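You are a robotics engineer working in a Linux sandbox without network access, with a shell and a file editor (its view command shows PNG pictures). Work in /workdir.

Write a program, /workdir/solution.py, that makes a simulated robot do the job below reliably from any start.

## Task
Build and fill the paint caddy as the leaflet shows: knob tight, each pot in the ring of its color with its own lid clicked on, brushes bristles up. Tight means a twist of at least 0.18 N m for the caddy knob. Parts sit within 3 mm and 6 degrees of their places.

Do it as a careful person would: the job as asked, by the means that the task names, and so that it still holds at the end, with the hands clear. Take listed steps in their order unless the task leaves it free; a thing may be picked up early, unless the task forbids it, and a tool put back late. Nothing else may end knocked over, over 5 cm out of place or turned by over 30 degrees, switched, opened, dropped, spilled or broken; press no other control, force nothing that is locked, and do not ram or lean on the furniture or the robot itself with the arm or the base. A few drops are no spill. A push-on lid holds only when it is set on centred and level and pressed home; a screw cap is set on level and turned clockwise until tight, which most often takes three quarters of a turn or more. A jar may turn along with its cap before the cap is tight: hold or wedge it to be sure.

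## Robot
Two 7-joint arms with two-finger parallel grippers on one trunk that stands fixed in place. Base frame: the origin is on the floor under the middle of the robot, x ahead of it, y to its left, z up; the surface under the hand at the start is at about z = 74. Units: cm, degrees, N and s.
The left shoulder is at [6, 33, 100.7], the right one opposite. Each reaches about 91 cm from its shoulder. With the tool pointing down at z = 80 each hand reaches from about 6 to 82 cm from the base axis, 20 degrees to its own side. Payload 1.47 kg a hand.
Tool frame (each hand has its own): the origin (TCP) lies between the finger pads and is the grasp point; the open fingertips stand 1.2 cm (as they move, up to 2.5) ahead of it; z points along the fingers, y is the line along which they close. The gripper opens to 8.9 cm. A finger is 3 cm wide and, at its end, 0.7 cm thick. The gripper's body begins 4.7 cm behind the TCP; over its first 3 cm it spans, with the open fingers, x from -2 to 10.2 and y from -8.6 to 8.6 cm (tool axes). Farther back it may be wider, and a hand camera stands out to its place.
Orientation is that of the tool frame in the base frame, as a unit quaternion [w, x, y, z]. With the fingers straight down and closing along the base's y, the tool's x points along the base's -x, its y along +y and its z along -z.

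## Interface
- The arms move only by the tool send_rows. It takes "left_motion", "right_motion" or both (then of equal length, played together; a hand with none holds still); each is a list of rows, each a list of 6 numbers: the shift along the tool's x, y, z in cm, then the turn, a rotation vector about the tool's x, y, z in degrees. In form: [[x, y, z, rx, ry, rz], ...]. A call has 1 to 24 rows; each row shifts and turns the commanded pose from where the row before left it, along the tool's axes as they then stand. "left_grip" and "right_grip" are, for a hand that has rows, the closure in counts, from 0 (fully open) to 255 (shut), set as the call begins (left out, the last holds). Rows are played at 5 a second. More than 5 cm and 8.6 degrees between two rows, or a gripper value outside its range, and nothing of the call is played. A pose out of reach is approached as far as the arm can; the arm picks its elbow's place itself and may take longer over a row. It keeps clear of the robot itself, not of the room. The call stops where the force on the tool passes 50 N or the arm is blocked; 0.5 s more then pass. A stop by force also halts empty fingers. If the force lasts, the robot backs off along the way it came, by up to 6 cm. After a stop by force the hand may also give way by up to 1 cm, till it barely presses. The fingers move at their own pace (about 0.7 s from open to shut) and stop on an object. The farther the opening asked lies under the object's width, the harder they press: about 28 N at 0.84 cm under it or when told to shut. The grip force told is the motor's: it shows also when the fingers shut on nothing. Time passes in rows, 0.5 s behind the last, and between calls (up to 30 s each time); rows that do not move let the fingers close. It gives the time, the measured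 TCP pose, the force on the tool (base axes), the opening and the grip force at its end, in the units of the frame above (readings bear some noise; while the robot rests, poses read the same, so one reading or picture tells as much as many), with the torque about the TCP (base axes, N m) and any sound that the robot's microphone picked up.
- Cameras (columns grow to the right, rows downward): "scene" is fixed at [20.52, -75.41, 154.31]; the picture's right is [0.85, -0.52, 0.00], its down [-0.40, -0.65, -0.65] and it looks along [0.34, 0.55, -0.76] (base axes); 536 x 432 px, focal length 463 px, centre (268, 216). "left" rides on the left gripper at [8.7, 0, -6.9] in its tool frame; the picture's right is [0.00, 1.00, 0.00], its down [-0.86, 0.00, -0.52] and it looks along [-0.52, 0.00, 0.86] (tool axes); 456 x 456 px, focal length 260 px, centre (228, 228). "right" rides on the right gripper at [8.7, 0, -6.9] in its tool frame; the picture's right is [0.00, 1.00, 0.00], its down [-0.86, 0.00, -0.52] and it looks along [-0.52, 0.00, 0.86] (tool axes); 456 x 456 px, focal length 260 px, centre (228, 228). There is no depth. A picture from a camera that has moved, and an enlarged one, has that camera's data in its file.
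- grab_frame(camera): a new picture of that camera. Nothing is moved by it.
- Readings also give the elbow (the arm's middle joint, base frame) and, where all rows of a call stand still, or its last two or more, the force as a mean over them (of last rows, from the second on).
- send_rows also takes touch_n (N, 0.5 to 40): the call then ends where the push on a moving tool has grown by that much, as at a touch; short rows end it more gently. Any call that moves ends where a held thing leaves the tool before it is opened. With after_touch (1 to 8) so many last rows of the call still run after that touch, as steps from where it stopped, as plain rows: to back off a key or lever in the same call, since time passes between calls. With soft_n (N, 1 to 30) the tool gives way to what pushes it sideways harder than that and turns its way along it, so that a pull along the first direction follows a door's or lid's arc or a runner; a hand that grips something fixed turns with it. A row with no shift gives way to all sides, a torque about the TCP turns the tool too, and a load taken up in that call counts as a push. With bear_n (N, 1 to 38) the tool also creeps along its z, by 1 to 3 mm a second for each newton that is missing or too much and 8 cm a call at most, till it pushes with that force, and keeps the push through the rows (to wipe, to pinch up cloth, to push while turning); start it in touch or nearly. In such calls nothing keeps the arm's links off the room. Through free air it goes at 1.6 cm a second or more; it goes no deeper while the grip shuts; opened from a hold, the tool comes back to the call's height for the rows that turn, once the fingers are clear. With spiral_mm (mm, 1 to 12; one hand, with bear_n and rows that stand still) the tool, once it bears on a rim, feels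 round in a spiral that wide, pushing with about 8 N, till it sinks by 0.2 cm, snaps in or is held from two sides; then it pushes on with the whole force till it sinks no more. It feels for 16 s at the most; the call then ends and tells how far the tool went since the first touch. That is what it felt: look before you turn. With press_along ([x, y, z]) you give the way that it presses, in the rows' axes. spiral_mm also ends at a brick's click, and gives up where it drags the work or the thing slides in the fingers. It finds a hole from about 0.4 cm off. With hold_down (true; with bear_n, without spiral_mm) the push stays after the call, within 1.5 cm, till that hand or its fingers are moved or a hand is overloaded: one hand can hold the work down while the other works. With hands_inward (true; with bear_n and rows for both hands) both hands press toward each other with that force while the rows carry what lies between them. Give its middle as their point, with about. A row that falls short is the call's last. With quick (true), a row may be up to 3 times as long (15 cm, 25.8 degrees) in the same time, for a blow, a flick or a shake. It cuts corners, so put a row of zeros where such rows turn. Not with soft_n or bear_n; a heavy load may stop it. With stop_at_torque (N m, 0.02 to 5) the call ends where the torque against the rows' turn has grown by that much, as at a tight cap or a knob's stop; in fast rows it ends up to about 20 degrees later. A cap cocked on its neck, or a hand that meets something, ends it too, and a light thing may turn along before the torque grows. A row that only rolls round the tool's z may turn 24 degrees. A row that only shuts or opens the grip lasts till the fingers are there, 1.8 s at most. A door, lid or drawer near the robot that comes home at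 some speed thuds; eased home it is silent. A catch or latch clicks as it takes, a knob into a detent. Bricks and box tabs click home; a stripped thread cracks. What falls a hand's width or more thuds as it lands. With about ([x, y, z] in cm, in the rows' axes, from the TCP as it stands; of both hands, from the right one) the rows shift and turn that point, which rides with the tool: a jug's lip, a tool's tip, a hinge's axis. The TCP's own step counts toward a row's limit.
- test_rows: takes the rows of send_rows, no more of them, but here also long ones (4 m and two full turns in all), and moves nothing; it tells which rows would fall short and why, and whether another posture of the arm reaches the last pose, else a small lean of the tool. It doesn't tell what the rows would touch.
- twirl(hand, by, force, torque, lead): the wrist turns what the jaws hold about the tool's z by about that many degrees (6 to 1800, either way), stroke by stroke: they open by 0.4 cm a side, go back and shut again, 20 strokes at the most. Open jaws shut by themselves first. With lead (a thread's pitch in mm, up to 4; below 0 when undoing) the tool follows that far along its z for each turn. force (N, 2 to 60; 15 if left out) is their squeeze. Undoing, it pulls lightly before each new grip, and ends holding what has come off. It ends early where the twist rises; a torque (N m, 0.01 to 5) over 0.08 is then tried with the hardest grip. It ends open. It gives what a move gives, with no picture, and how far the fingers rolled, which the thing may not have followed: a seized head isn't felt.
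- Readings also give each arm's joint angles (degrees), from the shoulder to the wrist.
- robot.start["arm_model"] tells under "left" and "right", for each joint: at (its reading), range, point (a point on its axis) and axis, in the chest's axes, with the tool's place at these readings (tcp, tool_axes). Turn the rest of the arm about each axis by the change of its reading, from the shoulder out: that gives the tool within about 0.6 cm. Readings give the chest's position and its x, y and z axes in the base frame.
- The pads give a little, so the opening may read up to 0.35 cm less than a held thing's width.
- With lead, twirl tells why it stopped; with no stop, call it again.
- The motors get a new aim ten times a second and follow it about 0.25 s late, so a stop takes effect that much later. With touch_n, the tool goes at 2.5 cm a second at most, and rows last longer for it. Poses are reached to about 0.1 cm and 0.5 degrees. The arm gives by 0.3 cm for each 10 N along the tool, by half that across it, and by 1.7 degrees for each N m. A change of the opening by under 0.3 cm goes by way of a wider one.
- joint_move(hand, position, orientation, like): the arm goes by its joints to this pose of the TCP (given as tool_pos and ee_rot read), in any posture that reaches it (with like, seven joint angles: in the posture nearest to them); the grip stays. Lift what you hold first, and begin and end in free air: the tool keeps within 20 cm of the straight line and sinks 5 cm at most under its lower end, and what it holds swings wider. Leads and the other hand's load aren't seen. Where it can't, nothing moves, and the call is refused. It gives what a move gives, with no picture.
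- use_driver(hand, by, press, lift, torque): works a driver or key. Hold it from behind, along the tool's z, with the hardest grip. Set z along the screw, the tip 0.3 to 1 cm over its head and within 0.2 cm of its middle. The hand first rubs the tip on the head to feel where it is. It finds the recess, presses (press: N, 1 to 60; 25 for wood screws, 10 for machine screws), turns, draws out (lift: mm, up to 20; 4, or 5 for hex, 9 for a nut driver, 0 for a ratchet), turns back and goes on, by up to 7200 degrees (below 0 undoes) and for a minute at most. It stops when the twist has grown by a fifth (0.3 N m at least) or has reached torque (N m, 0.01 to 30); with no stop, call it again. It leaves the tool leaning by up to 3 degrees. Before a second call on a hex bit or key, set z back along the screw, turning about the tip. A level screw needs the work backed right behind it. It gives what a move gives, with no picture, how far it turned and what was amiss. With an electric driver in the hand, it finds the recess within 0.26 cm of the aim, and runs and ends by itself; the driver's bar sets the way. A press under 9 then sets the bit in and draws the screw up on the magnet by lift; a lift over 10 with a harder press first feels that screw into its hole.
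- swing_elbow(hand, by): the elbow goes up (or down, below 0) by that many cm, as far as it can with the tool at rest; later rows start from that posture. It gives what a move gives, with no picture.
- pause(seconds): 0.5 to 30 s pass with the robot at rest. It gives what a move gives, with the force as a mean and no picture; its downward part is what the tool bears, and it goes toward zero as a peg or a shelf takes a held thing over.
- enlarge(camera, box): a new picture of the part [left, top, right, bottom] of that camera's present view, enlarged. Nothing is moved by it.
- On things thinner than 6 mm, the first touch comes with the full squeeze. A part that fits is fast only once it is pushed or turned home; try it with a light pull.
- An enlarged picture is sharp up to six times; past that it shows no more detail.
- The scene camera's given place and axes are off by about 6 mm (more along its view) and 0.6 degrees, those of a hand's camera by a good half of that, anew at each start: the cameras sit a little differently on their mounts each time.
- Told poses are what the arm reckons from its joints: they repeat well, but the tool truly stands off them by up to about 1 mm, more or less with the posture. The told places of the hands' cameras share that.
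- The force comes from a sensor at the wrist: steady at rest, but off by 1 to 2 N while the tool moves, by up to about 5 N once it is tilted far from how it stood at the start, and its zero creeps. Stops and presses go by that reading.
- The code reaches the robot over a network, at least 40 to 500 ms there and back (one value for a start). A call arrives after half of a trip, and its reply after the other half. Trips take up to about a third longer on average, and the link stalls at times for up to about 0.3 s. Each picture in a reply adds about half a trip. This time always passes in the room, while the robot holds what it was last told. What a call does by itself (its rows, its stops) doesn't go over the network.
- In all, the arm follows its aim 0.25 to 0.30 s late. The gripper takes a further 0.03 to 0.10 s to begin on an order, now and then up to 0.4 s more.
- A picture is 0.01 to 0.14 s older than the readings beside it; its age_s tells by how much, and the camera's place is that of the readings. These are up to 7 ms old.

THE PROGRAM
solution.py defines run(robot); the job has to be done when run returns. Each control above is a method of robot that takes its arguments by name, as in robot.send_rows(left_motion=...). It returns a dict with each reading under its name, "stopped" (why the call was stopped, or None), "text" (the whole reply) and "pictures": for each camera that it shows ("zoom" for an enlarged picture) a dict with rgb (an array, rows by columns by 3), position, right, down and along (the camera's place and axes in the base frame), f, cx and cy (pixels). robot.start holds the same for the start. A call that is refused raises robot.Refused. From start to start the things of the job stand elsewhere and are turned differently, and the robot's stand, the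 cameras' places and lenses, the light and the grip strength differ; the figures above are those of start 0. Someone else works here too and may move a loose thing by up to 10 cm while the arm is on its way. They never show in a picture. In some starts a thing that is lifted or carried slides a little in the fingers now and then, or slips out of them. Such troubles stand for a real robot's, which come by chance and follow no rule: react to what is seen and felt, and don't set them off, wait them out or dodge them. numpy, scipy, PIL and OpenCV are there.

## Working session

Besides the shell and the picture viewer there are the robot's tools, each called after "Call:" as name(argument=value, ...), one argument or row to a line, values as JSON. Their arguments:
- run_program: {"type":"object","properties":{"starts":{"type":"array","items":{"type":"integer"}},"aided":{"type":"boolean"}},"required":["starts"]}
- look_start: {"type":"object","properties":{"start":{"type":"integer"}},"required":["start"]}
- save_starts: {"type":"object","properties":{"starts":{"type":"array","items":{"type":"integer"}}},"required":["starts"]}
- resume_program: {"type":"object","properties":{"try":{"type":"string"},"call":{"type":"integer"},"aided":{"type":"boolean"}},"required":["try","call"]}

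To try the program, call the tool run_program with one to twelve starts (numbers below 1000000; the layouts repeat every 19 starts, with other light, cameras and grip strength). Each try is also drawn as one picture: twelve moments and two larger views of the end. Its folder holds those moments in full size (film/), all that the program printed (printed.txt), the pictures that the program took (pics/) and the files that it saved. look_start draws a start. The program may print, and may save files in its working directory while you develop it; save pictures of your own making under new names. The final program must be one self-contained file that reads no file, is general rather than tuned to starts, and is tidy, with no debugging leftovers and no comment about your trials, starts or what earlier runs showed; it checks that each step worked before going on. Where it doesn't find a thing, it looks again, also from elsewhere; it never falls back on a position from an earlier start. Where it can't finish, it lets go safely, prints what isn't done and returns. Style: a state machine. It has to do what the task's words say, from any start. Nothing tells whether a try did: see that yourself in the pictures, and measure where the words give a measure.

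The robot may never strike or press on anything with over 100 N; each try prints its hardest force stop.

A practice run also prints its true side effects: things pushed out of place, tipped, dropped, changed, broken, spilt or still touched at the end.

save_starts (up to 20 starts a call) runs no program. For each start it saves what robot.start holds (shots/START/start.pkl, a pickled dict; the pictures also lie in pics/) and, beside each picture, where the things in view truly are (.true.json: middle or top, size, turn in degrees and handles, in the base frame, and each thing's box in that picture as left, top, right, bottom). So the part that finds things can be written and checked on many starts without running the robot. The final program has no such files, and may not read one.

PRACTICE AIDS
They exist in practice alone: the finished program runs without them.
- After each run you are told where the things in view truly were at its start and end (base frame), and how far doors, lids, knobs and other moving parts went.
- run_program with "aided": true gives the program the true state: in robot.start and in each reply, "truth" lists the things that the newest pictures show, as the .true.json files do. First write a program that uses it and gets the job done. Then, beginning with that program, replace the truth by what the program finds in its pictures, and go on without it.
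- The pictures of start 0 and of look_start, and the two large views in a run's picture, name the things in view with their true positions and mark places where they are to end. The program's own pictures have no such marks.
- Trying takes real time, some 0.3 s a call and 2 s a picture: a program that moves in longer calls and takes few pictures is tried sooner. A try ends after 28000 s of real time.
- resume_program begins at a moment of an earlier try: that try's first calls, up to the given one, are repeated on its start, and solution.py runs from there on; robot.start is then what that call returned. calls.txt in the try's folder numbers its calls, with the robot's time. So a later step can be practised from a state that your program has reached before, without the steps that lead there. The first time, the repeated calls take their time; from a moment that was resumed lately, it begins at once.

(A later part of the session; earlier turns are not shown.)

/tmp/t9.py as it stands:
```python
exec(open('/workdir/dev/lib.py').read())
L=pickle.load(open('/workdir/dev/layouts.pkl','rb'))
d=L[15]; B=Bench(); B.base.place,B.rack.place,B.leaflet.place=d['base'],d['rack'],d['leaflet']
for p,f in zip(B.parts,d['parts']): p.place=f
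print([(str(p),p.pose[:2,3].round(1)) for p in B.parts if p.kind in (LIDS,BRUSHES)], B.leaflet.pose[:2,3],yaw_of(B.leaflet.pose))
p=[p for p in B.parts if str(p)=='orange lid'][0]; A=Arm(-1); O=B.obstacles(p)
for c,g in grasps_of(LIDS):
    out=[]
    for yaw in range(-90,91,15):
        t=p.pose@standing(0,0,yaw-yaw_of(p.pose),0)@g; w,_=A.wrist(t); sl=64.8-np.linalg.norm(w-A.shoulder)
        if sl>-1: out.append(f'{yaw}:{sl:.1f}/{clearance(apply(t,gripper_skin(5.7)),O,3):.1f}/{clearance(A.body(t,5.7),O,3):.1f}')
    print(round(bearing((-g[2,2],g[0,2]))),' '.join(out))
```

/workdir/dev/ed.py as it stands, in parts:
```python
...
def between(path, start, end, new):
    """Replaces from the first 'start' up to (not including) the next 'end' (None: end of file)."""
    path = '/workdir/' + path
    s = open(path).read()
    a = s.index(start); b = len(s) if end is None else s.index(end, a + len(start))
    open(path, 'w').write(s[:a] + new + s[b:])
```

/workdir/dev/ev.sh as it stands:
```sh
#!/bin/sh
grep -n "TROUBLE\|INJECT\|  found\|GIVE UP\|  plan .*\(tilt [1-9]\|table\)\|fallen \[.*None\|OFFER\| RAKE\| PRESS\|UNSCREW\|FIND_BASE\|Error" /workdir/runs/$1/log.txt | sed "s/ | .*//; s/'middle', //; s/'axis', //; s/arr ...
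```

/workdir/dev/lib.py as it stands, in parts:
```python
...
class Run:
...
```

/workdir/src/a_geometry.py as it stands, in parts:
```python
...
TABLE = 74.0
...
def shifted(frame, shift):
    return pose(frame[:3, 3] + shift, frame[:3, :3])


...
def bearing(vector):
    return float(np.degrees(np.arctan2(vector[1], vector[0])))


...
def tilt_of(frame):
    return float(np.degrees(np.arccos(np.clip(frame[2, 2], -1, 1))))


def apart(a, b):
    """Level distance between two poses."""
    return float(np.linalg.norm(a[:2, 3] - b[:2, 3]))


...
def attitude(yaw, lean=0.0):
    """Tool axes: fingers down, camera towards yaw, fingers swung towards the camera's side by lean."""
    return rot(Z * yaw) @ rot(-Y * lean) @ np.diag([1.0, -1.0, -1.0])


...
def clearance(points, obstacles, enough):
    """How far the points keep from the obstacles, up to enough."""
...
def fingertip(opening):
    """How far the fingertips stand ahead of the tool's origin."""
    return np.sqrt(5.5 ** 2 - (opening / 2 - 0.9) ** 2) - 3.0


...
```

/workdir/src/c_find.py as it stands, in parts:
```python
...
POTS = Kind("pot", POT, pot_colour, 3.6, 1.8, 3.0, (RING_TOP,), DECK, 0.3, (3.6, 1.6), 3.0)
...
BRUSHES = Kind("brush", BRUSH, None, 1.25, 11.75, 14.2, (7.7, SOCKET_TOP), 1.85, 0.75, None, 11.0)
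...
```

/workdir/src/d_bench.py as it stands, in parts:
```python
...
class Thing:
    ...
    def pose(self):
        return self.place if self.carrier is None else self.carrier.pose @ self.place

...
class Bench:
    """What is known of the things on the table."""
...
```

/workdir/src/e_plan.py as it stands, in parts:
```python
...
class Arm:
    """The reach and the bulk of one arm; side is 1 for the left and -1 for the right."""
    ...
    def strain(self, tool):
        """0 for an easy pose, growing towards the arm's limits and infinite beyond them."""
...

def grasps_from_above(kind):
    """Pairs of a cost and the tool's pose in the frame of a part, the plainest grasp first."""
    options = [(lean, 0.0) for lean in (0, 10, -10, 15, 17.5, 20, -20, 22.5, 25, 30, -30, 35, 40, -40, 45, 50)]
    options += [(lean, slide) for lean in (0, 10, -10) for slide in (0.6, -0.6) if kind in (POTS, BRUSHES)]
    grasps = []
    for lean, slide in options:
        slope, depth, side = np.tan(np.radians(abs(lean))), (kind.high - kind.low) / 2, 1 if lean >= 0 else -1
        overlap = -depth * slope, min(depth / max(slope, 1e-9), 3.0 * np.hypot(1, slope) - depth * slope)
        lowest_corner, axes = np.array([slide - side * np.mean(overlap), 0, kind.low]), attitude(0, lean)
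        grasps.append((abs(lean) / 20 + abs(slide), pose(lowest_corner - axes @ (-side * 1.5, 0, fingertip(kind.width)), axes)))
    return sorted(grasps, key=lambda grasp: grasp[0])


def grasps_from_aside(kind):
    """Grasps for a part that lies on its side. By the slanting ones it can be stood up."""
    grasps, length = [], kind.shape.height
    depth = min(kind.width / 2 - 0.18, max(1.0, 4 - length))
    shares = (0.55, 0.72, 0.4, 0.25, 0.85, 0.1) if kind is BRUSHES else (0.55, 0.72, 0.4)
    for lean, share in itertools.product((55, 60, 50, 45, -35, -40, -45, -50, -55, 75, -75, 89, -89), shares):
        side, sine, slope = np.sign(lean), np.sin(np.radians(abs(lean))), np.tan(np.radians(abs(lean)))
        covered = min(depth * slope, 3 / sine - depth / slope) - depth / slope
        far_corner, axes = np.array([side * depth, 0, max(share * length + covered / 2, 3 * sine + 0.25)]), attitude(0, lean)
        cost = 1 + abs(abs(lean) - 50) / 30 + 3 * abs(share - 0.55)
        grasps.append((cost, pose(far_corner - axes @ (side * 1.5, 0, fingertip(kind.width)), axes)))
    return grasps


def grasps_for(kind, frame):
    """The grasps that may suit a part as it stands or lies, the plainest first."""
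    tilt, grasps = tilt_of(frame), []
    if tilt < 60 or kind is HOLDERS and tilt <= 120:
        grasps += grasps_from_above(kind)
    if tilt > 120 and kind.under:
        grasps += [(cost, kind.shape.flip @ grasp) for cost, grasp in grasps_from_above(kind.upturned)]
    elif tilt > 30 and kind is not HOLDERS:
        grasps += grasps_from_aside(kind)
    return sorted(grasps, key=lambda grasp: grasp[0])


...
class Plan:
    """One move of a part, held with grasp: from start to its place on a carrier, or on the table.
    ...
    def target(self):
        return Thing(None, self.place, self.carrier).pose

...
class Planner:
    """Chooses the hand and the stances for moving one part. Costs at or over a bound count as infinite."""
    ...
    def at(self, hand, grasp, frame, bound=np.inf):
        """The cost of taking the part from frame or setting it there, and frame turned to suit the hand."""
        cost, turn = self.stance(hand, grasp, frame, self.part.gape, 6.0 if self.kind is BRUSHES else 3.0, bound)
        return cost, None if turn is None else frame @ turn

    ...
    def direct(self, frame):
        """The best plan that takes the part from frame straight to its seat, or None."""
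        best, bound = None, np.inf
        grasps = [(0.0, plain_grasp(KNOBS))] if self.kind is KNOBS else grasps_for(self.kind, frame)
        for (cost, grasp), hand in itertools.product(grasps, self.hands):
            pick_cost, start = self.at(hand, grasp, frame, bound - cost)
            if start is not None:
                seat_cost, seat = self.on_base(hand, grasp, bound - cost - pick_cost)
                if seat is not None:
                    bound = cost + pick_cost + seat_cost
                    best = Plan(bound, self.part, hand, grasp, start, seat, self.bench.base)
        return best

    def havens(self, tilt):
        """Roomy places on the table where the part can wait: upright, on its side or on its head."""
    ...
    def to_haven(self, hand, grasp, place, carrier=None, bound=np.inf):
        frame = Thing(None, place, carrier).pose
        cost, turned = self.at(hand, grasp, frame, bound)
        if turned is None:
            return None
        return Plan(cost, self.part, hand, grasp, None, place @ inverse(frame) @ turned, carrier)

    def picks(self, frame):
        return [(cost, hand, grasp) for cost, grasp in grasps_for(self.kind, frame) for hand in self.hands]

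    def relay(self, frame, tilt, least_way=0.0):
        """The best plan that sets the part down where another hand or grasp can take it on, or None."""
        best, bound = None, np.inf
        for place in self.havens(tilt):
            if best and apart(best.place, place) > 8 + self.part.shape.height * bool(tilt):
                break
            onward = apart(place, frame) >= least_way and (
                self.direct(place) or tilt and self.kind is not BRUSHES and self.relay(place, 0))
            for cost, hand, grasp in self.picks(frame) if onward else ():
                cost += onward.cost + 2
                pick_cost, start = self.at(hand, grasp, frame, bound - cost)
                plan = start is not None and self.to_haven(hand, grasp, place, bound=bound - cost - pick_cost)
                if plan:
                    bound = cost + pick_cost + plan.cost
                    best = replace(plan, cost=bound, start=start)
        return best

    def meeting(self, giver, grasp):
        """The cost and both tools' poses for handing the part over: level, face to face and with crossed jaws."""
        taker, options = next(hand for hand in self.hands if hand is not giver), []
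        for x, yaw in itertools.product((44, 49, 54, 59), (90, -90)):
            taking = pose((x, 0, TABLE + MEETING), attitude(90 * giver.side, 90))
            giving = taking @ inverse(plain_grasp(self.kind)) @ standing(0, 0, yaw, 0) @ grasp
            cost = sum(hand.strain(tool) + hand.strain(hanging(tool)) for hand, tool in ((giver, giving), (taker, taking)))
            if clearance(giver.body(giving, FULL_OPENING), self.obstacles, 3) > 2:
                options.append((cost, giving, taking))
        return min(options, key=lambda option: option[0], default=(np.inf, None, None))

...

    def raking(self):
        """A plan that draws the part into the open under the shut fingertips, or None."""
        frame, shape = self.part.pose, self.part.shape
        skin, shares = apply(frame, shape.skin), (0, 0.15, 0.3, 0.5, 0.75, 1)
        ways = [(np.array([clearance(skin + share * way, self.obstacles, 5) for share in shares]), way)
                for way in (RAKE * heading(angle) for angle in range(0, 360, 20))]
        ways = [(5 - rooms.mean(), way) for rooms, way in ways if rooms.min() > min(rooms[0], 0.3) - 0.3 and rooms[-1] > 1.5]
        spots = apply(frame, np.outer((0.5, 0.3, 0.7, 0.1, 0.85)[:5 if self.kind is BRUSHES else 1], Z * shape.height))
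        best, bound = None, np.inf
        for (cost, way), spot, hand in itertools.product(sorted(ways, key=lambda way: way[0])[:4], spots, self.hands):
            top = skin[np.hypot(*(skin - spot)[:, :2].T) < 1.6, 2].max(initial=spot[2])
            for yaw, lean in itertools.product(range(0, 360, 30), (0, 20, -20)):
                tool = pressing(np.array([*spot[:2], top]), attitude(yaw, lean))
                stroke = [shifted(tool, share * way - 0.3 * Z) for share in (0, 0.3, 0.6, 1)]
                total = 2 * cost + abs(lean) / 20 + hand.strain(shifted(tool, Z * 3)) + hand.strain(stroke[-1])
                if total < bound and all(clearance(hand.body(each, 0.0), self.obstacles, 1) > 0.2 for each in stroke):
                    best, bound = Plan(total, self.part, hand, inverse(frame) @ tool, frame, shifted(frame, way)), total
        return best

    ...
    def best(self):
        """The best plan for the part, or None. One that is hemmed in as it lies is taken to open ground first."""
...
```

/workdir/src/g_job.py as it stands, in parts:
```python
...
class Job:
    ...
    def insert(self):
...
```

```bash
cd /workdir && cat dev/lib.py dev/v.py; sed -n 625,680p runs/020_start4/log.txt | cut -c1-220
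```

```text
import glob,pickle,json,sys,time,os
for _f in sorted(glob.glob('/workdir/src/[a-y]_*.py')): exec(compile(open(_f).read(),_f,'exec'))
np.set_printoptions(precision=2,suppress=True,linewidth=200)
def logviews(run,err=None):
    out={}
    for d in pickle.load(open(f'/workdir/runs/{run}/log.pkl','rb')):
        if d['cam']=='scene': continue
        out[d['name']]=View(d,d['st'][d['cam']+'_opening'],np.zeros(6) if err is None else np.array(err[d['cam']]))
        out[d['name']].hand=d['cam']
    return out
def truth(s):
    T={};n=0;seen=set()
    for f in glob.glob(f'/workdir/shots/{s%19}/pics/*.true.json'):
        for t in json.load(open(f))['things']:
            k=t['name']
            if k=='chubby brush':
                if tuple(t['centre']) in seen: continue
                seen.add(tuple(t['centre'])); k=f'brush {n}'; n+=1
            T[k]=standing(*t['centre'][:2],t['yaw'],t['foot_top_z'][0])
    return T
def overlay(v,items,k=1,others=(),mask=False):
    im=cv2.resize(v.rgb,None,fx=k,fy=k,interpolation=cv2.INTER_CUBIC).copy()
    if mask:
        m=cv2.resize(v.free,None,fx=k,fy=k,interpolation=cv2.INTER_NEAREST)<.5; im[m]=im[m]//2+np.array([60,0,60],np.uint8)
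    for it in items:
        shape,fr=it[:2]
        P,_,_=edges_of(v,shape,fr,others)
        if not len(P): continue
        for u in (v.project(P)+.5)*k-.5:
            c,r=int(round(u[0])),int(round(u[1]))
            if 0<=c<im.shape[1]-1 and 0<=r<im.shape[0]-1: im[r:r+(2 if k>1 else 1),c:c+(2 if k>1 else 1)]=(0,255,0)
        if len(it)>2:
            u=v.project(fr[:3,3])*k; cv2.putText(im,it[2],(int(u[0])+8,int(u[1])-10),0,.4,(255,255,0),1)
    return im
def sheet(ims,out='/tmp/a.png',cols=4):
    ims=list(ims)
    while len(ims)%cols: ims.append(0*ims[0])
    cv2.imwrite(out,np.vstack([np.hstack(ims[i:i+cols]) for i in range(0,len(ims),cols)])[:,:,::-1])
class Run:
    def __init__(s,name):
        s.name=name; s.d=pickle.load(open(f'/workdir/runs/{name}/log.pkl','rb'))
        s.files=sorted((f for f in glob.glob(f'/workdir/runs/{name}/pics/*.png') if 'scene' not in f and '/000_' not in f),key=lambda f:int(os.path.basename(f).split('_')[0]))
        assert len(s.files)==len(s.d['views']),(len(s.files),len(s.d['views']))
    def view(s,n):
        f=s.files[sorted(s.d['views']).index(n)]; m=s.d['views'][n]; t=m['told']
        pic=dict(rgb=cv2.imread(f)[:,:,::-1],f=m['f'],cx=m['centre'][0]+.5,cy=m['centre'][1]+.5,position=t[:3,3],right=t[:3,0],down=t[:3,1],along=t[:3,2])
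        return View(pic,m['opening'],m['mount'])
    def fits(s,n): return [f for f in s.d['fits'] if f['n']==n]
    def show(s,n,k=1):
        v=s.view(n); im=overlay(v,[(globals()[f['shape']],f['pose']) for f in s.fits(n)[-1:]],k,[(globals()[a],b) for f in s.fits(n)[-1:] for a,b in f['others']])
        cv2.putText(im,str(n),(4,14),0,.5,(255,255,0),1); return im
exec(open('/workdir/dev/lib.py').read())
r=Run(sys.argv[1]); ims=[r.show(int(n)) for n in sys.argv[2:]]
sheet(ims,cols=min(len(ims),3))
1002.1       fallen [464, 468, 473] (array([61.18,  9.21, 79.22]), 3, np.float64(0.32)) cpu 3.6
1007.8    #474 swing l 0 {'by': 25} p [66.17, 10.07, 96.16] F [-0.6, -0.4, -0.1] M 0.0 o 8.84 ez 121.1 J [22, 37, -2, 66, 1, 77, 109]  
1013.5    #475 send_ l 24 {'left_grip': 0} p [59.8, 6.14, 96.05] F [-0.4, -0.5, 0.1] M 0.0 o 8.84 ez 124.5 J [11, 27, 20, 83, -10, 71, -14]  
1018.0    #476 send_ l 18 {'left_grip': 0} p [55.76, 3.57, 96.11] F [-0.5, -0.3, 0.0] M 0.0 o 8.84 ez 125.59 J [3, 25, 35, 90, -15, 70, -93]  
1019.4    #477 swing l 0 {'by': 25} p [55.82, 3.57, 96.08] F [-0.7, -0.5, 0.0] M 0.0 o 8.84 ez 125.88 J [15, 22, 19, 90, -8, 69, -98]  
1025.6    #479 send_ l 24 {'left_grip': 0} p [66.22, 7.1, 96.58] F [-0.7, -0.4, -0.2] M 0.04 o 8.84 ez 125.91 J [23, 22, 0, 95, 0, 43, 0]  
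1031.7    #481 send_ l 24 {'left_grip': 0} p [61.75, 17.3, 96.19] F [-0.9, -0.1, 0.0] M 0.0 o 8.84 ez 125.81 J [31, 23, -19, 89, 7, 70, 98]  
1031.7       fallen [464, 468, 473, 478, 480, 482] (array([60.55,  9.37, 79.36]), 0, np.float64(0.12)) cpu 3.0
1031.7   found blue lid ('middle', array([60.55,  9.37, 79.36]), 'axis', array([ 0.01, -0.  ,  1.  ]), 'fallen', np.True_, 'carrier', False) cpu 15.3
1031.7 CHOOSE blue lid
1031.7   plan blue lid left cost 3.5 lean 0 at [60.54  9.37 78.84] tilt 0 yaw -69 -> (-75, 0) base cpu 1.4
1031.7 APPROACH blue lid
1042.5    #483 send_ l 24 {'left_grip': 109} p [60.88, 10.75, 92.75] F [-0.8, -0.2, -0.2] M 0.0 o 5.04 ez 124.91 J [21, 25, 2, 90, -1, 65, -21]  
1045.5    #484 send_ l 11 {'left_grip': 109} p [60.68, 9.52, 85.15] F [-0.8, -0.6, -0.1] M 0.01 o 5.04 ez 123.21 J [18, 31, 6, 94, -4, 55, -44]  
1045.5       fit LID pic#485 s0.68 v0.95 at [60.96  8.24 78.85] shift [ 0.41 -1.13  0.01] turn [0.14 0.05 3.98] tilt 0.5
1045.5 CHOOSE blue lid
1045.5   plan blue lid left cost 5.8 lean -10 at [60.96  8.24 78.85] tilt 1 yaw -87 -> (-82, 0) base cpu 1.3
1045.5 APPROACH blue lid
1050.2    #486 send_ l 9 {'left_grip': 109} p [61.15, 8.36, 85.44] F [-0.9, -0.3, -0.1] M -0.02 o 5.04 ez 121.09 J [22, 37, 6, 84, -13, 66, -54]  
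1050.2       fit LID pic#487 s0.63 v0.72 at [60.58  7.24 78.84] shift [-0.37 -1.   -0.01] turn [ -0.14  -0.06 -11.98] tilt 0.5
1050.2 CHOOSE blue lid
1050.2   plan blue lid left cost 7.1 lean 50 at [60.58  7.24 78.84] tilt 0 yaw -108 -> (-82, 0) base cpu 3.6
1050.2 APPROACH blue lid
1058.5    #488 send_ l 16 {'left_grip': 109} p [60.91, 8.05, 85.45] F [-0.7, -0.6, -0.2] M 0.07 o 5.04 ez 118.68 J [-14, 44, 30, 90, 33, 63, -116]  
1059.8    #489 swing l 0 {'by': 25} p [60.92, 8.05, 85.47] F [-0.8, -0.2, -0.4] M 0.09 o 5.04 ez 119.32 J [-7, 42, 20, 89, 40, 66, -119]  
1059.8       fit LID pic#490 s0.78 v1.00 at [60.61  8.81 78.84] shift [0.03 1.57 0.  ] turn [ 0.02 -0.01 -0.  ] tilt 0.5
1059.8 CHOOSE blue lid
1059.8   plan blue lid left cost 3.6 lean 0 at [60.61  8.81 78.84] tilt 0 yaw -80 -> (-75, 0) base cpu 1.5
1059.8 APPROACH blue lid
1066.0    #491 send_ l 15 {'left_grip': 109} p [60.76, 8.88, 85.24] F [-0.6, -0.3, -0.2] M 0.01 o 5.04 ez 122.89 J [24, 32, -1, 93, 0, 56, -57]  
1066.0       fit LID pic#492 s0.69 v0.75 at [60.74  7.72 78.84] shift [ 0.13 -1.09  0.  ] turn [ 0.01 -0.01 -4.  ] tilt 0.5
1066.0 TROUBLE the blue lid is not where it was seen | : [-0.6, 0.7, 0.2] | right_mean force: [-0.68, 0.7, 0.15] | right_moment: [-0.11, -0.08, 0.0] | right_opening: 8.88 | right_gripper_force: 0.0 | right_joint angles: 
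1066.0   scene pic 493
1066.0 RECOVER blue lid
1068.5    #494 send_ l 3  p [60.76, 8.89, 85.26] F [-0.7, -0.5, -0.2] M 0.01 o 5.04 ez 122.91 J [24, 32, -1, 93, 0, 56, -57]  
1070.6    #495 send_ l 6  p [60.71, 8.84, 97.17] F [-0.7, -0.5, -0.2] M 0.0 o 5.04 ez 124.91 J [24, 26, 0, 82, 0, 73, -56]  
1070.6 CHOOSE blue lid
1070.6   plan blue lid left cost 7.1 lean 0 at [60.74  7.72 78.84] tilt 0 yaw 87 -> (-142, 0) base cpu 4.1
1070.6 APPROACH blue lid
1080.6    #496 send_ l 24 {'left_grip': 109} p [60.92, 8.1, 93.67] F [-0.8, -0.7, 0.1] M 0.01 o 5.04 ez 124.01 J [39, 29, -19, 85, 10, 68, 59]  
1084.5    #497 send_ l 15 {'left_grip': 109} p [60.99, 7.89, 85.16] F [-0.9, -0.4, -0.2] M 0.01 o 5.04 ez 121.71 J [45, 36, -26, 90, 18, 59, 101]  
1085.8    #498 swing l 0 {'by': 25} p [60.96, 7.85, 85.2] F [-0.4, -0.4, -0.3] M 0.01 o 5.04 ez 122.2 J [36, 34, -14, 90, 9, 58, 106]  
1085.8       fit LID pic#499 s0.76 v1.00 at [60.74  9.76 78.83] shift [-0.    2.04 -0.01] turn [ 0.05  0.   -0.  ] tilt 0.5
1085.8 CHOOSE blue lid
1085.8   plan blue lid left cost 5.4 lean 0 at [60.74  9.76 78.83] tilt 0 yaw 82 -> (-142, 0) base cpu 2.1
1085.8 APPROACH blue lid
1091.0    #500 send_ l 8 {'left_grip': 109} p [60.92, 9.88, 85.2] F [-0.4, -0.6, -0.1] M 0.0 o 5.04 ez 123.01 J [34, 32, -14, 94, 9, 56, 99]  
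1091.0       fit LID pic#501 s0.76 v1.00 at [61.11 10.72 78.84] shift [0.37 0.96 0.01] turn [0.06 0.06 3.99] tilt 0.6
1091.0 CHOOSE blue lid
1091.0   plan blue lid left cost 5.7 lean 0 at [61.11 10.72 78.84] tilt 1 yaw 75 -> (-142, 0) base cpu 2.0
1091.0 APPROACH blue lid
1096.1    #502 send_ l 8 {'left_grip': 109} p [61.23, 10.85, 85.16] F [-0.7, -0.4, -0.2] M 0.01 o 5.04 ez 123.0 J [32, 32, -13, 94, 8, 56, 91]  
1096.1       fit LID pic#503 s0.74 v1.00 at [61.31 10.75 78.84] shift [0.21 0.03 0.01] turn [-0.01 -0.01  4.  ] tilt 0.5
1096.1 GRASP blue lid
1098.3    #504 send_ l 3  p [61.39, 10.96, 83.34] F [-0.5, -0.4, -0.2] M 0.01 o 5.04 ez 122.39 J [32, 33, -12, 94, 8, 54, 88]  
1098.3       fit LID pic#505 s0.40 v1.00 at [60.59  9.91 78.85] shift [-0.72 -0.84  0.  ] turn [ -0.22   0.2  -11.96] tilt 0.7
```

```bash
cd /workdir && python3 dev/v.py 020_start4 478 480 485 487 490 505 && sed -n 585,626p runs/020_start4/log.txt | cut -c1-200 | grep -v "send_\|swing"
```

```text
 900.1   INJECT moving at [60.36 -2.67 96.71]
 903.7 TROUBLE injected drop | .1, 0.5, 0.0] | right_mean force: [-0.26, 0.38, 0.05] | right_moment: [-0.08, -0.02, -0.01] | right_opening: 0.0 | right_gripper_force: 17.5 | right_joint angles: [31.2,
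 903.7   scene pic 436
 903.7 RECOVER blue lid
 907.0 CHOOSE blue lid
 907.0 SEARCH blue lid
 930.5       fallen [441, 444, 448] (array([60.95,  9.35, 79.02]), 6, np.float64(0.32)) cpu 3.5
 958.5       fallen [441, 444, 448, 452, 454, 456] None cpu 3.3
1002.1       fallen [464, 468, 473] (array([61.18,  9.21, 79.22]), 3, np.float64(0.32)) cpu 3.6
```

View /tmp/a.png

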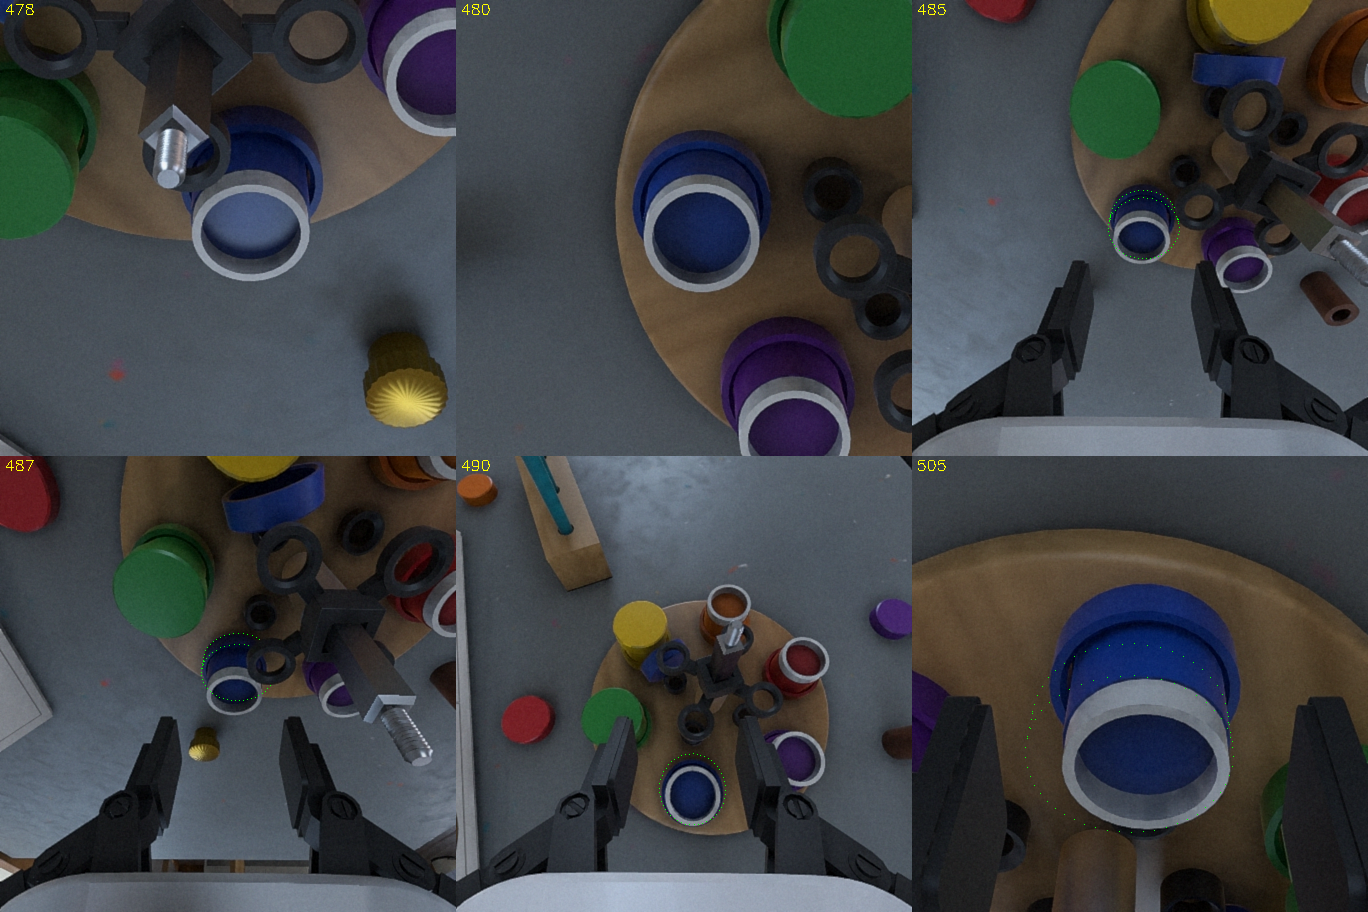

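```bash
cd /workdir && python3 dev/v.py 020_start3 353 356 358 && cp /tmp/a.png /tmp/b.png && grep -n "no hand" runs/020_start0/log.txt | head -3 | cut -c1-100; W=200 sh dev/ev.sh 020_start0 | tail -12; cat dev/f3.py
```

```text
518: 814.7 TROUBLE no hand can get at the yellow lid | ce: [0.1, 0.1, 0.2] | right_mean force: [-0.0
542: 868.9 TROUBLE no hand can get at the yellow lid | 0.534, 0.845, -0.002] | right_wrist_force: [0
566: 928.9 TROUBLE no hand can get at the yellow lid | e: [-0.3, 0.3, 0.1] | right_mean force: [-0.2
405: 628.0 OFFER red lid
461: 717.0   found yellow lid (([ 63.91, -38.62,  74.53]), ([0., 0., 1.]), 'fallen', False, 'carrier', False)
491: 781.2   found yellow lid (([ 63.94, -38.58,  74.53]), ([0., 0., 1.]), 'fallen', False, 'carrier', False)
494: 781.2   plan green lid right cost 4.0 lean 0 at [ 58.6  -35.69  74.  ] tilt 0 yaw -53 -> (38, 0) table
518: 814.7 TROUBLE no hand can get at the yellow lid
539: 868.9   found yellow lid (([ 63.94, -38.56,  74.53]), ([0., 0., 1.]), 'fallen', False, 'carrier', False)
542: 868.9 TROUBLE no hand can get at the yellow lid
563: 928.9   found yellow lid (([ 63.93, -38.57,  74.53]), ([0., 0., 1.]), 'fallen', False, 'carrier', False)
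566: 928.9 TROUBLE no hand can get at the yellow lid
586: 990.1   found yellow lid (([ 63.95, -38.57,  74.53]), ([0., 0., 1.]), 'fallen', False, 'carrier', False)
589: 990.1 TROUBLE no hand can get at the yellow lid
592: 990.1 GIVE UP yellow lid ['no hand can get at the yellow lid']
exec(open('/workdir/dev/lib.py').read())
KIND={k.shape:k for k in LOOSE_KINDS+(BRUSHES,)}
def cases(names):
    for name in names:
        r=Run(name); seen=[]
        for f in r.d['fallen'] or []:
            key=(f['shape'],f['colour'],None if f['result'] is None else apply(f['result'],globals()[f['shape']].middle))
            if any(k[:2]==key[:2] and (key[2] is None and k[2] is None or key[2] is not None and k[2] is not None and np.linalg.norm(k[2]-key[2])<4) for k in seen): continue
            seen.append(key); yield r,f
def truth_at(r,f):
    nm={'LID':f['colour']+' pot lid','POT':f['colour']+' paint pot','BRUSH':'chubby brush','HOLDER':'brush holder','KNOB':'caddy knob','SPACER':'spacer tube','GRIP':'carrying grip'}[f['shape']]
    return [t for n in f['ns'] for t in r.d['truth'][n] if t['name']==nm]
if __name__=='__main__':
  for r,f in cases(sys.argv[1:]):
    shape=globals()[f['shape']]; kind=KIND[shape]; views=[r.view(n) for n in f['ns']]; t0=time.time()
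    F=Finder(views,kind,f['colour'],[(globals()[a],b) for a,b in f['others']],f['around'],f.get('reach',16))
    H=f['hunches']; nb=len(H)//25; 
    res=F.best(f.get('berths',H[:25*nb:25]),H); T=truth_at(r,f)
    s=f"{r.name} {f['ns'][0]} {f['shape']} {time.time()-t0:.0f}s "
    if res is None: print(s,None,[(t['centre'],t['tilt']) for t in T][:4],flush=True); continue
    m=apply(res,shape.middle); t=min(T,key=lambda t:np.linalg.norm(t['centre']-m),default=None); M=support(views,shape,res,F.others)
    print(s,m,'tilt',round(tilt_of(res)),'s%.2f v%.2f m%.2f'%(M.support,M.seen,F.merit(M)),'| err',t and (m-t['centre']),t and t['tilt'],flush=True)
```

View /tmp/b.png

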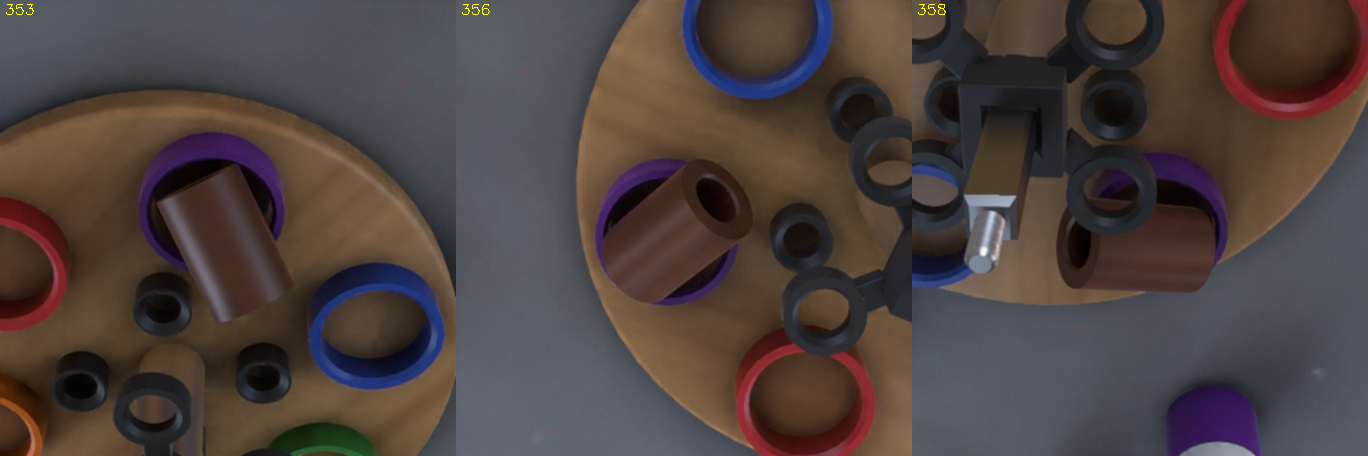

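```bash
cd /workdir && cat > dev/p1.py <<'EOF'
exec(open('/workdir/dev/lib.py').read())
def bench_at(run, call):
    r=Run(run); s=[x for x in r.d['states'] if x[0]<=call][-1][2]
    b=Bench(); T=[b.base,b.rack,b.leaflet]+b.parts; th=lambda i: None if i is None else T[i]
    for t,(pl,c) in zip(T,s['things']): t.place,t.carrier=pl,th(c)
    for t,e in zip(b.parts,s['extra']): vars(t).update(e)
    return b, th(s['part'])
def show(p):
    if p is None: return None
    tool=p.start@p.grasp
    return f"{p.part} side {p.hand.side} cost {p.cost:.1f} tool z {tool[:3,2]} at {tool[:3,3]} -> "+('handover' if p.place is None else 'base' if p.final else f'table tilt {tilt_of(p.target):.0f} at {p.target[:3,3]}')
hands=[Arm(1),Arm(-1)]
if __name__=='__main__':
    b,part=bench_at(sys.argv[1],int(sys.argv[2])); print(part,part.place is not None and part.pose[:3,3],part.fallen, b.base.pose[:3,3])
    P=Planner(b,hands,part); t=time.time()
    n=0
    for cost,hand,grasp in P.picks(part.pose):
        c,st=P.at(hand,grasp,part.pose)
        if st is not None: n+=1; print('pick',hand.side,round(cost,1),round(c,1),(st@grasp)[:3,2]) if n<8 else 0
    print(n,'picks'); print(show(P.best()),time.time()-t); print('rake',show(P.raking()))
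EOF
python3 dev/p1.py 020_start3 358; sed -n 536,541p runs/020_start0/log.txt | cut -c1-100
```

```text
brown carrying grip [56.17 -6.36 77.08] True [ 61.47 -12.78  74.07]
0 picks
None 20.674627780914307
rake brown carrying grip side -1 cost 10.0 tool z [ 0.  0. -1.] at [57.95 -6.83 82.32] -> table tilt 67 at [57.39  0.54 77.08]
 868.0    #413 send_ r 24 {'right_grip': 0} p [60.62, -45.74, 96.18] F [0.0, 0.3, 0.2] M 0.01 o 8.89
 868.9    #414 swing r 0 {'by': 25} p [60.63, -45.74, 96.19] F [0.1, 0.2, 0.2] M 0.01 o 8.89 ez 126.
 868.9       fallen [401, 404, 407, 410, 412, 415] (array([ 63.94, -38.56,  74.56]), 0, np.float64(0
 868.9   found yellow lid ('middle', array([ 63.94, -38.56,  74.53]), 'axis', array([0., 0., 1.]), '
 868.9   truth {'name': 'yellow pot lid', 'centre': [64.0, -38.7, 74.6], 'size': [4.1, 4.1, 1.2], 'y
 868.9 CHOOSE yellow lid
```

```bash
cd /workdir && OMP_NUM_THREADS=1 python3 dev/p1.py 020_start0 415; cat > /tmp/q.py <<'EOF'
import sys; sys.argv=['x']
__name__='x'
exec(open('/workdir/dev/p1.py').read())
b,part=bench_at('020_start0',415); P=Planner(b,hands,part); hand=hands[1]
names={id(v):k for k,v in globals().items() if isinstance(v,Shape)}
for cost,grasp in grasps_for(part.kind,part.pose):
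    best=(-9,)
    for turn in part.shape.symmetries:
        tool=part.pose@turn@grasp
        if hand.strain(tool)<np.inf:
            body=hand.body(tool,part.gape); rooms=[(clearance(body,[o],2),names[id(o[0])]) for o in P.obstacles]
            r=min(rooms)
            if r[0]>best[0]: best=(r[0],r[1],round(bearing(tool[:3,0])),round(hand.strain(tool),1),round(hand.strain(shifted(tool,Z*3)),1),round(body[:,2].min()-TABLE,2))
    print(round(bearing((-grasp[2,2],grasp[0,2]))),best)
EOF
OMP_NUM_THREADS=1 python3 /tmp/q.py
```

```text
yellow lid [ 63.94 -38.56  74.  ] False [60.7  -6.34 74.09]
0 picks
None 4.212081670761108
rake NoneTraceback (most recent call last):
  File "/tmp/q.py", line 3, in <module>
    exec(open('/workdir/dev/p1.py').read())
    ~~~~^^^^^^^^^^^^^^^^^^^^^^^^^^^^^^^^^^^
  File "<string>", line 1, in <module>
  File "<string>", line 2, in <module>
  File "/workdir/src/d_bench.py", line 8, in <module>
    @dataclass(eq=False)
     ~~~~~~~~~^^^^^^^^^^
    return _process_class(cls, init, repr, eq, order, unsafe_hash,
                          frozen, match_args, kw_only, slots,
                          weakref_slot)
    and _is_type(type, cls, dataclasses, dataclasses.KW_ONLY,
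        ~~~~~~~~^^^^^^^^^^^^^^^^^^^^^^^^^^^^^^^^^^^^^^^^^^^^^
                 _is_kw_only))):
                 ^^^^^^^^^^^^
    ns = sys.modules.get(cls.__module__).__dict__
         ^^^^^^^^^^^^^^^^^^^^^^^^^^^^^^^^^^^^^^^^
AttributeError: 'NoneType' object has no attribute '__dict__'. Did you mean: '__dir__'?
```

```bash
cd /workdir && python3 - <<'EOF'
s=open('dev/p1.py').read()
a,b=s.split("if __name__=='__main__':")
open('dev/p0.py','w').write(a)
open('dev/p1.py','w').write("exec(open('/workdir/dev/p0.py').read())\nif 1:"+b)
q=open('/tmp/q.py').read().split('\n')[3:]
open('/tmp/q.py','w').write("exec(open('/workdir/dev/p0.py').read())\n"+'\n'.join(q))
EOF
OMP_NUM_THREADS=1 python3 /tmp/q.py
```

```text
0 (np.float64(0.13200932925114883), 'BRUSH', 0, np.float64(0.1), np.float64(0.1), np.float64(0.54))
10 (np.float64(-0.051246965953543167), 'BRUSH', 7, np.float64(0.1), np.float64(0.1), np.float64(0.53))
-10 (np.float64(-0.21905700874135375), 'BRUSH', 7, np.float64(0.2), np.float64(0.2), np.float64(0.53))
15 (np.float64(-0.29974842469412266), 'RACK', 7, np.float64(0.1), np.float64(0.1), np.float64(0.53))
18 (np.float64(-0.37052577916309437), 'BRUSH', 7, np.float64(0.4), np.float64(0.1), np.float64(0.52))
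20 (np.float64(-0.4048509852017457), 'BRUSH', 7, np.float64(1.0), np.float64(0.4), np.float64(0.52))
-20 (np.float64(-0.20665547722683364), 'BRUSH', 7, np.float64(0.3), np.float64(0.3), np.float64(0.52))
22 (np.float64(-0.41877894448021635), 'RACK', 7, np.float64(1.4), np.float64(0.9), np.float64(0.52))
25 (np.float64(-0.4169903710236653), 'RACK', 7, np.float64(1.7), np.float64(1.4), np.float64(0.51))
30 (np.float64(-0.8030464308059138), 'RACK', 15, np.float64(0.8), np.float64(0.9), np.float64(0.5))
-30 (np.float64(-0.4271152361095929), 'RACK', 7, np.float64(1.5), np.float64(1.8), np.float64(0.5))
35 (np.float64(-1.1067460731186927), 'RACK', 22, np.float64(0.1), np.float64(0.1), np.float64(0.49))
40 (np.float64(-1.337757494309031), 'RACK', 30, np.float64(0.1), np.float64(0.1), np.float64(0.48))
-40 (np.float64(-1.337757494309031), 'RACK', -150, np.float64(0.5), np.float64(0.5), np.float64(0.48))
45 (np.float64(-1.5050655397652406), 'RACK', 38, np.float64(0.1), np.float64(0.1), np.float64(0.47))
50 (np.float64(-1.3869107936793341), 'RACK', 38, np.float64(0.1), np.float64(0.1), np.float64(0.45))
```

```bash
cd /workdir && ls runs | tr '\n' ' '; echo; for d in runs/01[3-8]_*; do n=$(grep -c "INJECT" $d/log.txt 2>/dev/null); echo "$d inj=$n $(tail -1 $d/log.txt | cut -c1-7) :: $(grep TROUBLE $d/log.txt | grep -v injected | sed 's/ | .*//; s/.*TROUBLE //' | cut -c1-50 | tr '\n' ';' | cut -c1-260)"; done
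```

```text
002_start12 003_start12 004_start12 005_start12 006_start12 007_start12 008_start12 009_start12 010_start0 010_start1 010_start2 010_start3 011_start10 011_start11 011_start13 011_start14 011_start15 011_start17 011_start4 011_start5 011_start6 011_start7 011_start8 011_start9 012_start12 013_start12 013_start4 014_start12 015_start19 015_start21 015_start25 015_start27 016_start27 017_start16 017_start18 017_start25 017_start30 018_start18 018_start25 018_start41 018_start45 019_start0 019_start3 019_start4 019_start5 020_start0 020_start3 020_start4 020_start5 
runs/013_start12 inj=0  182.0  :: the left hand did not get where it was sent (it fe;
runs/013_start4 inj=0  886.9  :: the left hand did not get where it was sent (it fe;
runs/014_start12 inj=0   69.6  :: 
runs/015_start19 inj=0  911.0  :: 
runs/015_start21 inj=0 1395.7  :: the brown carrying grip does not go into its place;the brown carrying grip has slipped out;
runs/015_start25 inj=0  290.9  :: the base is not where it was;the base is not where it was;the base is not where it was;the base is not where it was;the base is not where it was;the base is not where it was;
runs/015_start27 inj=0  961.3  :: 
runs/016_start27 inj=  :: 
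runs/017_start16 inj=0 1006.0  :: 
runs/017_start18 inj=0 1559.3  :: the teal brush does not go into its place;the teal brush does not go into its place;the teal brush keeps sliding in the fingers;the teal brush does not go into its place;the teal brush does not go into its place;the teal brush does not go into its place;
runs/017_start25 inj=0 1022.6  :: the base is not where it was;the right hand did not get where it was sent (stop;no hand can get at the orange lid;no hand can get at the orange lid;no hand can get at the orange lid;no hand can get at the orange lid;no hand can get at the orange lid;no hand ca
runs/017_start30 inj=0 1330.1  :: the left hand did not get where it was sent (stopp;the left hand did not get where it was sent (stopp;the green pot does not go into its place;
runs/018_start18 inj=7 5141.7  :: the yellow lid does not go into its place;the yellow lid does not go into its place;the yellow lid does not go into its place;the yellow lid does not go into its place;the yellow lid does not go into its place;the fingers did not close on the blue lid;the righ
runs/018_start25 inj=5 8266.1  :: the fingers did not close on the black brush holde;the fingers did not close on the black brush holde;the fingers did not close on the black brush holde;the fingers did not close on the black brush holde;the right hand did not get where it was sent (stop;the r
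runs/018_start41 inj=1  :: the purple pot is not seen in the hand;
runs/018_start45 inj=7 2893.1  :: the blue lid does not go into its place;the blue lid does not go into its place;the blue lid does not go into its place;the blue lid does not go into its place;the blue lid does not go into its place;the teal brush does not go into its place;the teal brush doetail: cannot open 'runs/016_start27/log.txt' for reading: No such file or directory
grep: runs/016_start27/log.txt: No such file or directory
```

```bash
cd /workdir && cat dev/ed.py dev/t8.py dev/t9.py dev/t7.py
```

```text
def sub(path, old, new, count=1):
    path = '/workdir/' + path
    s = open(path).read()
    assert s.count(old) >= 1, (path, old)
    open(path, 'w').write(s.replace(old, new, count))
def between(path, start, end, new):
    """Replaces from the first 'start' up to (not including) the next 'end' (None: end of file)."""
    path = '/workdir/' + path
    s = open(path).read()
    a = s.index(start); b = len(s) if end is None else s.index(end, a + len(start))
    open(path, 'w').write(s[:a] + new + s[b:])
exec(open('/workdir/dev/lib.py').read())
L=pickle.load(open('/workdir/dev/layouts.pkl','rb'))
arms=[Arm(1),Arm(-1)]
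def lean_of(g): return round(bearing((-g[2,2],g[0,2])))
def bench(s,k):
    d=L[s]; B=Bench(); B.base.place,B.rack.place,B.leaflet.place=d['base'],d['rack'],d['leaflet']
    for p,f in zip(B.parts,d['parts']): p.place=f
    for p in B.parts[:k]: p.place,p.carrier=B.seats(p)[0],B.base
    return B
def chain(B,p):
    out=[]
    for n in range(5):
        t0=time.time(); pl=Planner(B,arms,p).best()
        if not pl: return out+[f'NONE({time.time()-t0:.0f}s)']
        if pl.place is None: return out+[f"handover {pl.hand.side} {lean_of(pl.grasp)} {pl.cost:.1f} x{Planner(B,arms,p).meeting(pl.hand,pl.grasp)[2][0,3]}({time.time()-t0:.0f}s)"]
        out.append(f"{'LR'[pl.hand.side<0]}{lean_of(pl.grasp)}:{pl.cost:.1f}->{'base' if pl.final else 'rack' if pl.carrier else round(tilt_of(pl.target))}({time.time()-t0:.0f}s)")
        if pl.final: return out
        p.place,p.carrier,p.fallen=pl.place,pl.carrier,tilt_of(pl.target)>45
    return out+['LOOP']
if __name__=='__main__':
  rng=np.random.default_rng(int(sys.argv[1]))
  for k,tilt in eval(sys.argv[2]):
    for rep in range(3):
        s=rng.choice(sorted(L)); B=bench(s,k); p=B.parts[k]
        src=p.pose; p.lose(src)
        for _ in range(200):
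            u=rng.uniform(); c=src[:2,3]*(1-u)+B.base.pose[:2,3]*u+rng.normal(0,3,2)
            axes=rot(Z*rng.uniform(0,360))@rot(Y*tilt)
            f=pose((*c,TABLE),axes)@pose(-Z*p.shape.height/2); f=shifted(f,Z*(TABLE-apply(f,p.shape.skin)[:,2].min()))
            room=clearance(apply(f,p.shape.skin),B.obstacles(p),9)
            if room>0.1: break
        B.settle(p,f)
        print(s,p,tilt,c.round(),'room',round(room,1),chain(B,p),flush=True)
exec(open('/workdir/dev/t8.py').read().split("if __name__")[0])
rng=np.random.default_rng(int(sys.argv[1]))
for k,tilt in eval(sys.argv[2]):
    for rep in range(4):
        s=rng.choice(sorted(L)); B=bench(s,k); p=B.parts[k]; p.lose(p.pose)
        for _ in range(2000):
            c=B.base.pose[:2,3]+rng.normal(0,12,2)
            axes=rot(Z*rng.uniform(0,360))@rot(Y*tilt)
            f=pose((*c,TABLE),axes)@pose(-Z*p.shape.height/2); f=shifted(f,Z*(TABLE-apply(f,p.shape.skin)[:,2].min()))
            room=clearance(apply(f,p.shape.skin),B.obstacles(p),9)
            if 0<room<.3: break
        B.settle(p,f); t0=time.time(); pl=Planner(B,arms,p).raking(); t=time.time()-t0
        print(s,p,tilt,c.round(),'room',round(room,1),chain(B,p)[:1] ,'rake',pl and (pl.hand.side,round(pl.cost,1),(pl.place-pl.start)[:2,3]),round(t),'s',flush=True)
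exec(open('/workdir/dev/lib.py').read())
L=pickle.load(open('/workdir/dev/layouts.pkl','rb'))
arms=[Arm(1),Arm(-1)]
def lean_of(g): return round(bearing((-g[2,2],g[0,2])))
for s in map(int,sys.argv[1:]):
    d=L[s]; B=Bench(); B.base.place,B.rack.place,B.leaflet.place=d['base'],d['rack'],d['leaflet']
    for p,f in zip(B.parts,d['parts']): p.place=f
    t0=time.time(); out=[]
    while B.missing():
        kind=B.missing()[0].kind; cands=[p for p in B.missing() if p.kind is kind]
        pl=next_plan(B,arms,cands) or clearing_plan(B,arms,cands[0])
        if not pl:
            p=cands[0]
            out.append(f'\n    !!{p} at {p.pose[:2,3].round()}\n'); p.place,p.carrier=B.seats(p)[0],B.base; continue
        p=pl.part; kind=p.kind
        goal=shifted(pl.target,Z*(pl.gates[0]-pl.seat+2.5))@pl.grasp
        O=B.obstacles(p)
        r=pl.hand.route(pl.start@pl.grasp,goal,kind.width,O,apply(inverse(pl.grasp),p.shape.skin))
        c1=clearance(pl.hand.body(pl.start@pl.grasp,p.gape),O,2); c2=clearance(pl.hand.body(shifted(pl.target,Z*(release_height(kind,pl.grasp)-kind.seat)*pl.final)@pl.grasp,kind.width+NARROW_GAP),O,2)
        if pl.cost>5 or not r or min(c1,c2)<.45: out.append(f"{p.colour[0]+kind.name[0]}{'LR'[pl.hand.side<0]}{lean_of(pl.grasp)}{'' if pl.final else '>'}:{pl.cost:.1f}({c1:.1f},{c2:.1f})"+(f"/{r[0][-1][2,3]-pl.grasp[2,3]-TABLE:.0f}" if r else '/NOROUTE'))
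        p.place,p.carrier=pl.place,pl.carrier
    print(s,B.base.pose[:2,3].round(),round(time.time()-t0),'s',' '.join(out),flush=True)
```

```bash
cd /workdir && cp -r src src_020 && python3 - <<'EOF'
import sys; sys.path.insert(0,'dev')
from ed import *
P='src/e_plan.py'
between(P,'def grasps_from_above','def grasps_for','''def grasps_from_above(kind):
    """Pairs of a cost and the tool's pose in the frame of a part, the plainest grasp first."""
    leans = (0, 10, -10, 15, 17.5, 20, -20, 22.5, 25, 30, -30, 35, 40, -40, 45, 50)
    grasps, slide_cost = [], 1 if kind in (POTS, BRUSHES) else 4
    for lean, slide in [*itertools.product(leans, [0]), *itertools.product(leans[:3], (0.6, -0.6))]:
        slope, depth, side = np.tan(np.radians(abs(lean))), (kind.high - kind.low) / 2, 1 if lean >= 0 else -1
        overlap = -depth * slope, min(depth / max(slope, 1e-9), 3.0 * np.hypot(1, slope) - depth * slope)
        lowest_corner, axes = np.array([slide - side * np.mean(overlap), 0, kind.low]), attitude(0, lean)
        tool = pose(lowest_corner - axes @ (-side * 1.5, 0, fingertip(kind.width)), axes)
        grasps.append((abs(lean) / 20 + slide_cost * abs(slide), tool))
    return sorted(grasps, key=lambda grasp: grasp[0])


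def grasps_from_aside(kind):
    """Grasps for a part that lies on its side. By the slanting ones it can be stood up."""
    grasps, length = [], kind.shape.height
    deep = min(kind.width / 2 - 0.18, max(1.0, 4 - length))
    leans = (45, 50, 55, -35, -40, -45, -50, -55, 60, 75, -75, 89, -89)
    shares = (0.55, 0.72, 0.4, 0.25, 0.85, 0.1) if kind is BRUSHES else (0.55, 0.72, 0.4)
    options = [*itertools.product([deep], leans, shares)]
    options += itertools.product([0.4], leans[-5:], (0.55, 0.9) if kind is not BRUSHES else ())
    for depth, lean, share in options:
        side, sine, slope = np.sign(lean), np.sin(np.radians(abs(lean))), np.tan(np.radians(abs(lean)))
        covered = min(depth * slope, 3 / sine - depth / slope) - depth / slope
        along, axes = max(share * length + covered / 2, 3 * sine + 0.25), attitude(0, lean)
        cost = 1 + abs(abs(lean) - 50) / 30 + 3 * abs(share - 0.55) + 4 * (depth < deep)
        grasps.append((cost, pose((side * depth, 0, along) - axes @ (side * 1.5, 0, fingertip(kind.width)), axes)))
    return grasps


''')
between(P,'    def picks(self, frame):','    def meeting(self','''    def picks(self, frame):
        """The ways of taking the part from frame, as plans without a place, the easiest first."""
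        plans = []
        for (cost, grasp), hand in itertools.product(grasps_for(self.kind, frame), self.hands):
            pick_cost, start = self.at(hand, grasp, frame)
            if start is not None:
                plans.append(Plan(cost + pick_cost, self.part, hand, grasp, start))
        return sorted(plans, key=lambda plan: plan.cost)

    def relay(self, frame, tilt, least_way=0.0):
        """The best plan that sets the part down where another hand or grasp can take it on, or None."""
        best, bound, picks = None, np.inf, self.picks(frame)
        for place in self.havens(tilt) if picks else ():
            if best and apart(best.place, place) > 8 + self.part.shape.height * bool(tilt):
                break
            onward = apart(place, frame) >= least_way and (
                self.direct(place) or tilt and self.kind is not BRUSHES and self.relay(place, 0))
            for pick in picks if onward else ():
                cost = pick.cost + onward.cost + 2
                plan = cost < bound and self.to_haven(pick.hand, pick.grasp, place, bound=bound - cost)
                if plan:
                    bound = cost + plan.cost
                    best = replace(plan, cost=bound, start=pick.start)
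        return best

''')
between(P,'        best, bound = None, np.inf\n        for cost, hand, grasp in self.picks(frame):','    def raking','''        plans = [replace(pick, cost=pick.cost + 0.3 * self.meeting(pick.hand, pick.grasp)[0]) for pick in self.picks(frame)]
        return min((plan for plan in plans if plan.cost < np.inf), key=lambda plan: plan.cost, default=None)

''')
EOF
(OMP_NUM_THREADS=1 python3 dev/p1.py 020_start3 358 > /tmp/o1 2>&1 & OMP_NUM_THREADS=1 python3 dev/p1.py 020_start0 415; wait; cat /tmp/o1)
```

```text
yellow lid [ 63.94 -38.56  74.  ] False [60.7  -6.34 74.09]
brown carrying grip [56.17 -6.36 77.08] True [ 61.47 -12.78  74.07]
Traceback (most recent call last):
  File "/workdir/dev/p1.py", line 6, in <module>
    for cost,hand,grasp in P.picks(part.pose):
        ^^^^^^^^^^^^^^^
TypeError: cannot unpack non-iterable Plan objectTraceback (most recent call last):
  File "/workdir/dev/p1.py", line 6, in <module>
    for cost,hand,grasp in P.picks(part.pose):
        ^^^^^^^^^^^^^^^
TypeError: cannot unpack non-iterable Plan object
```

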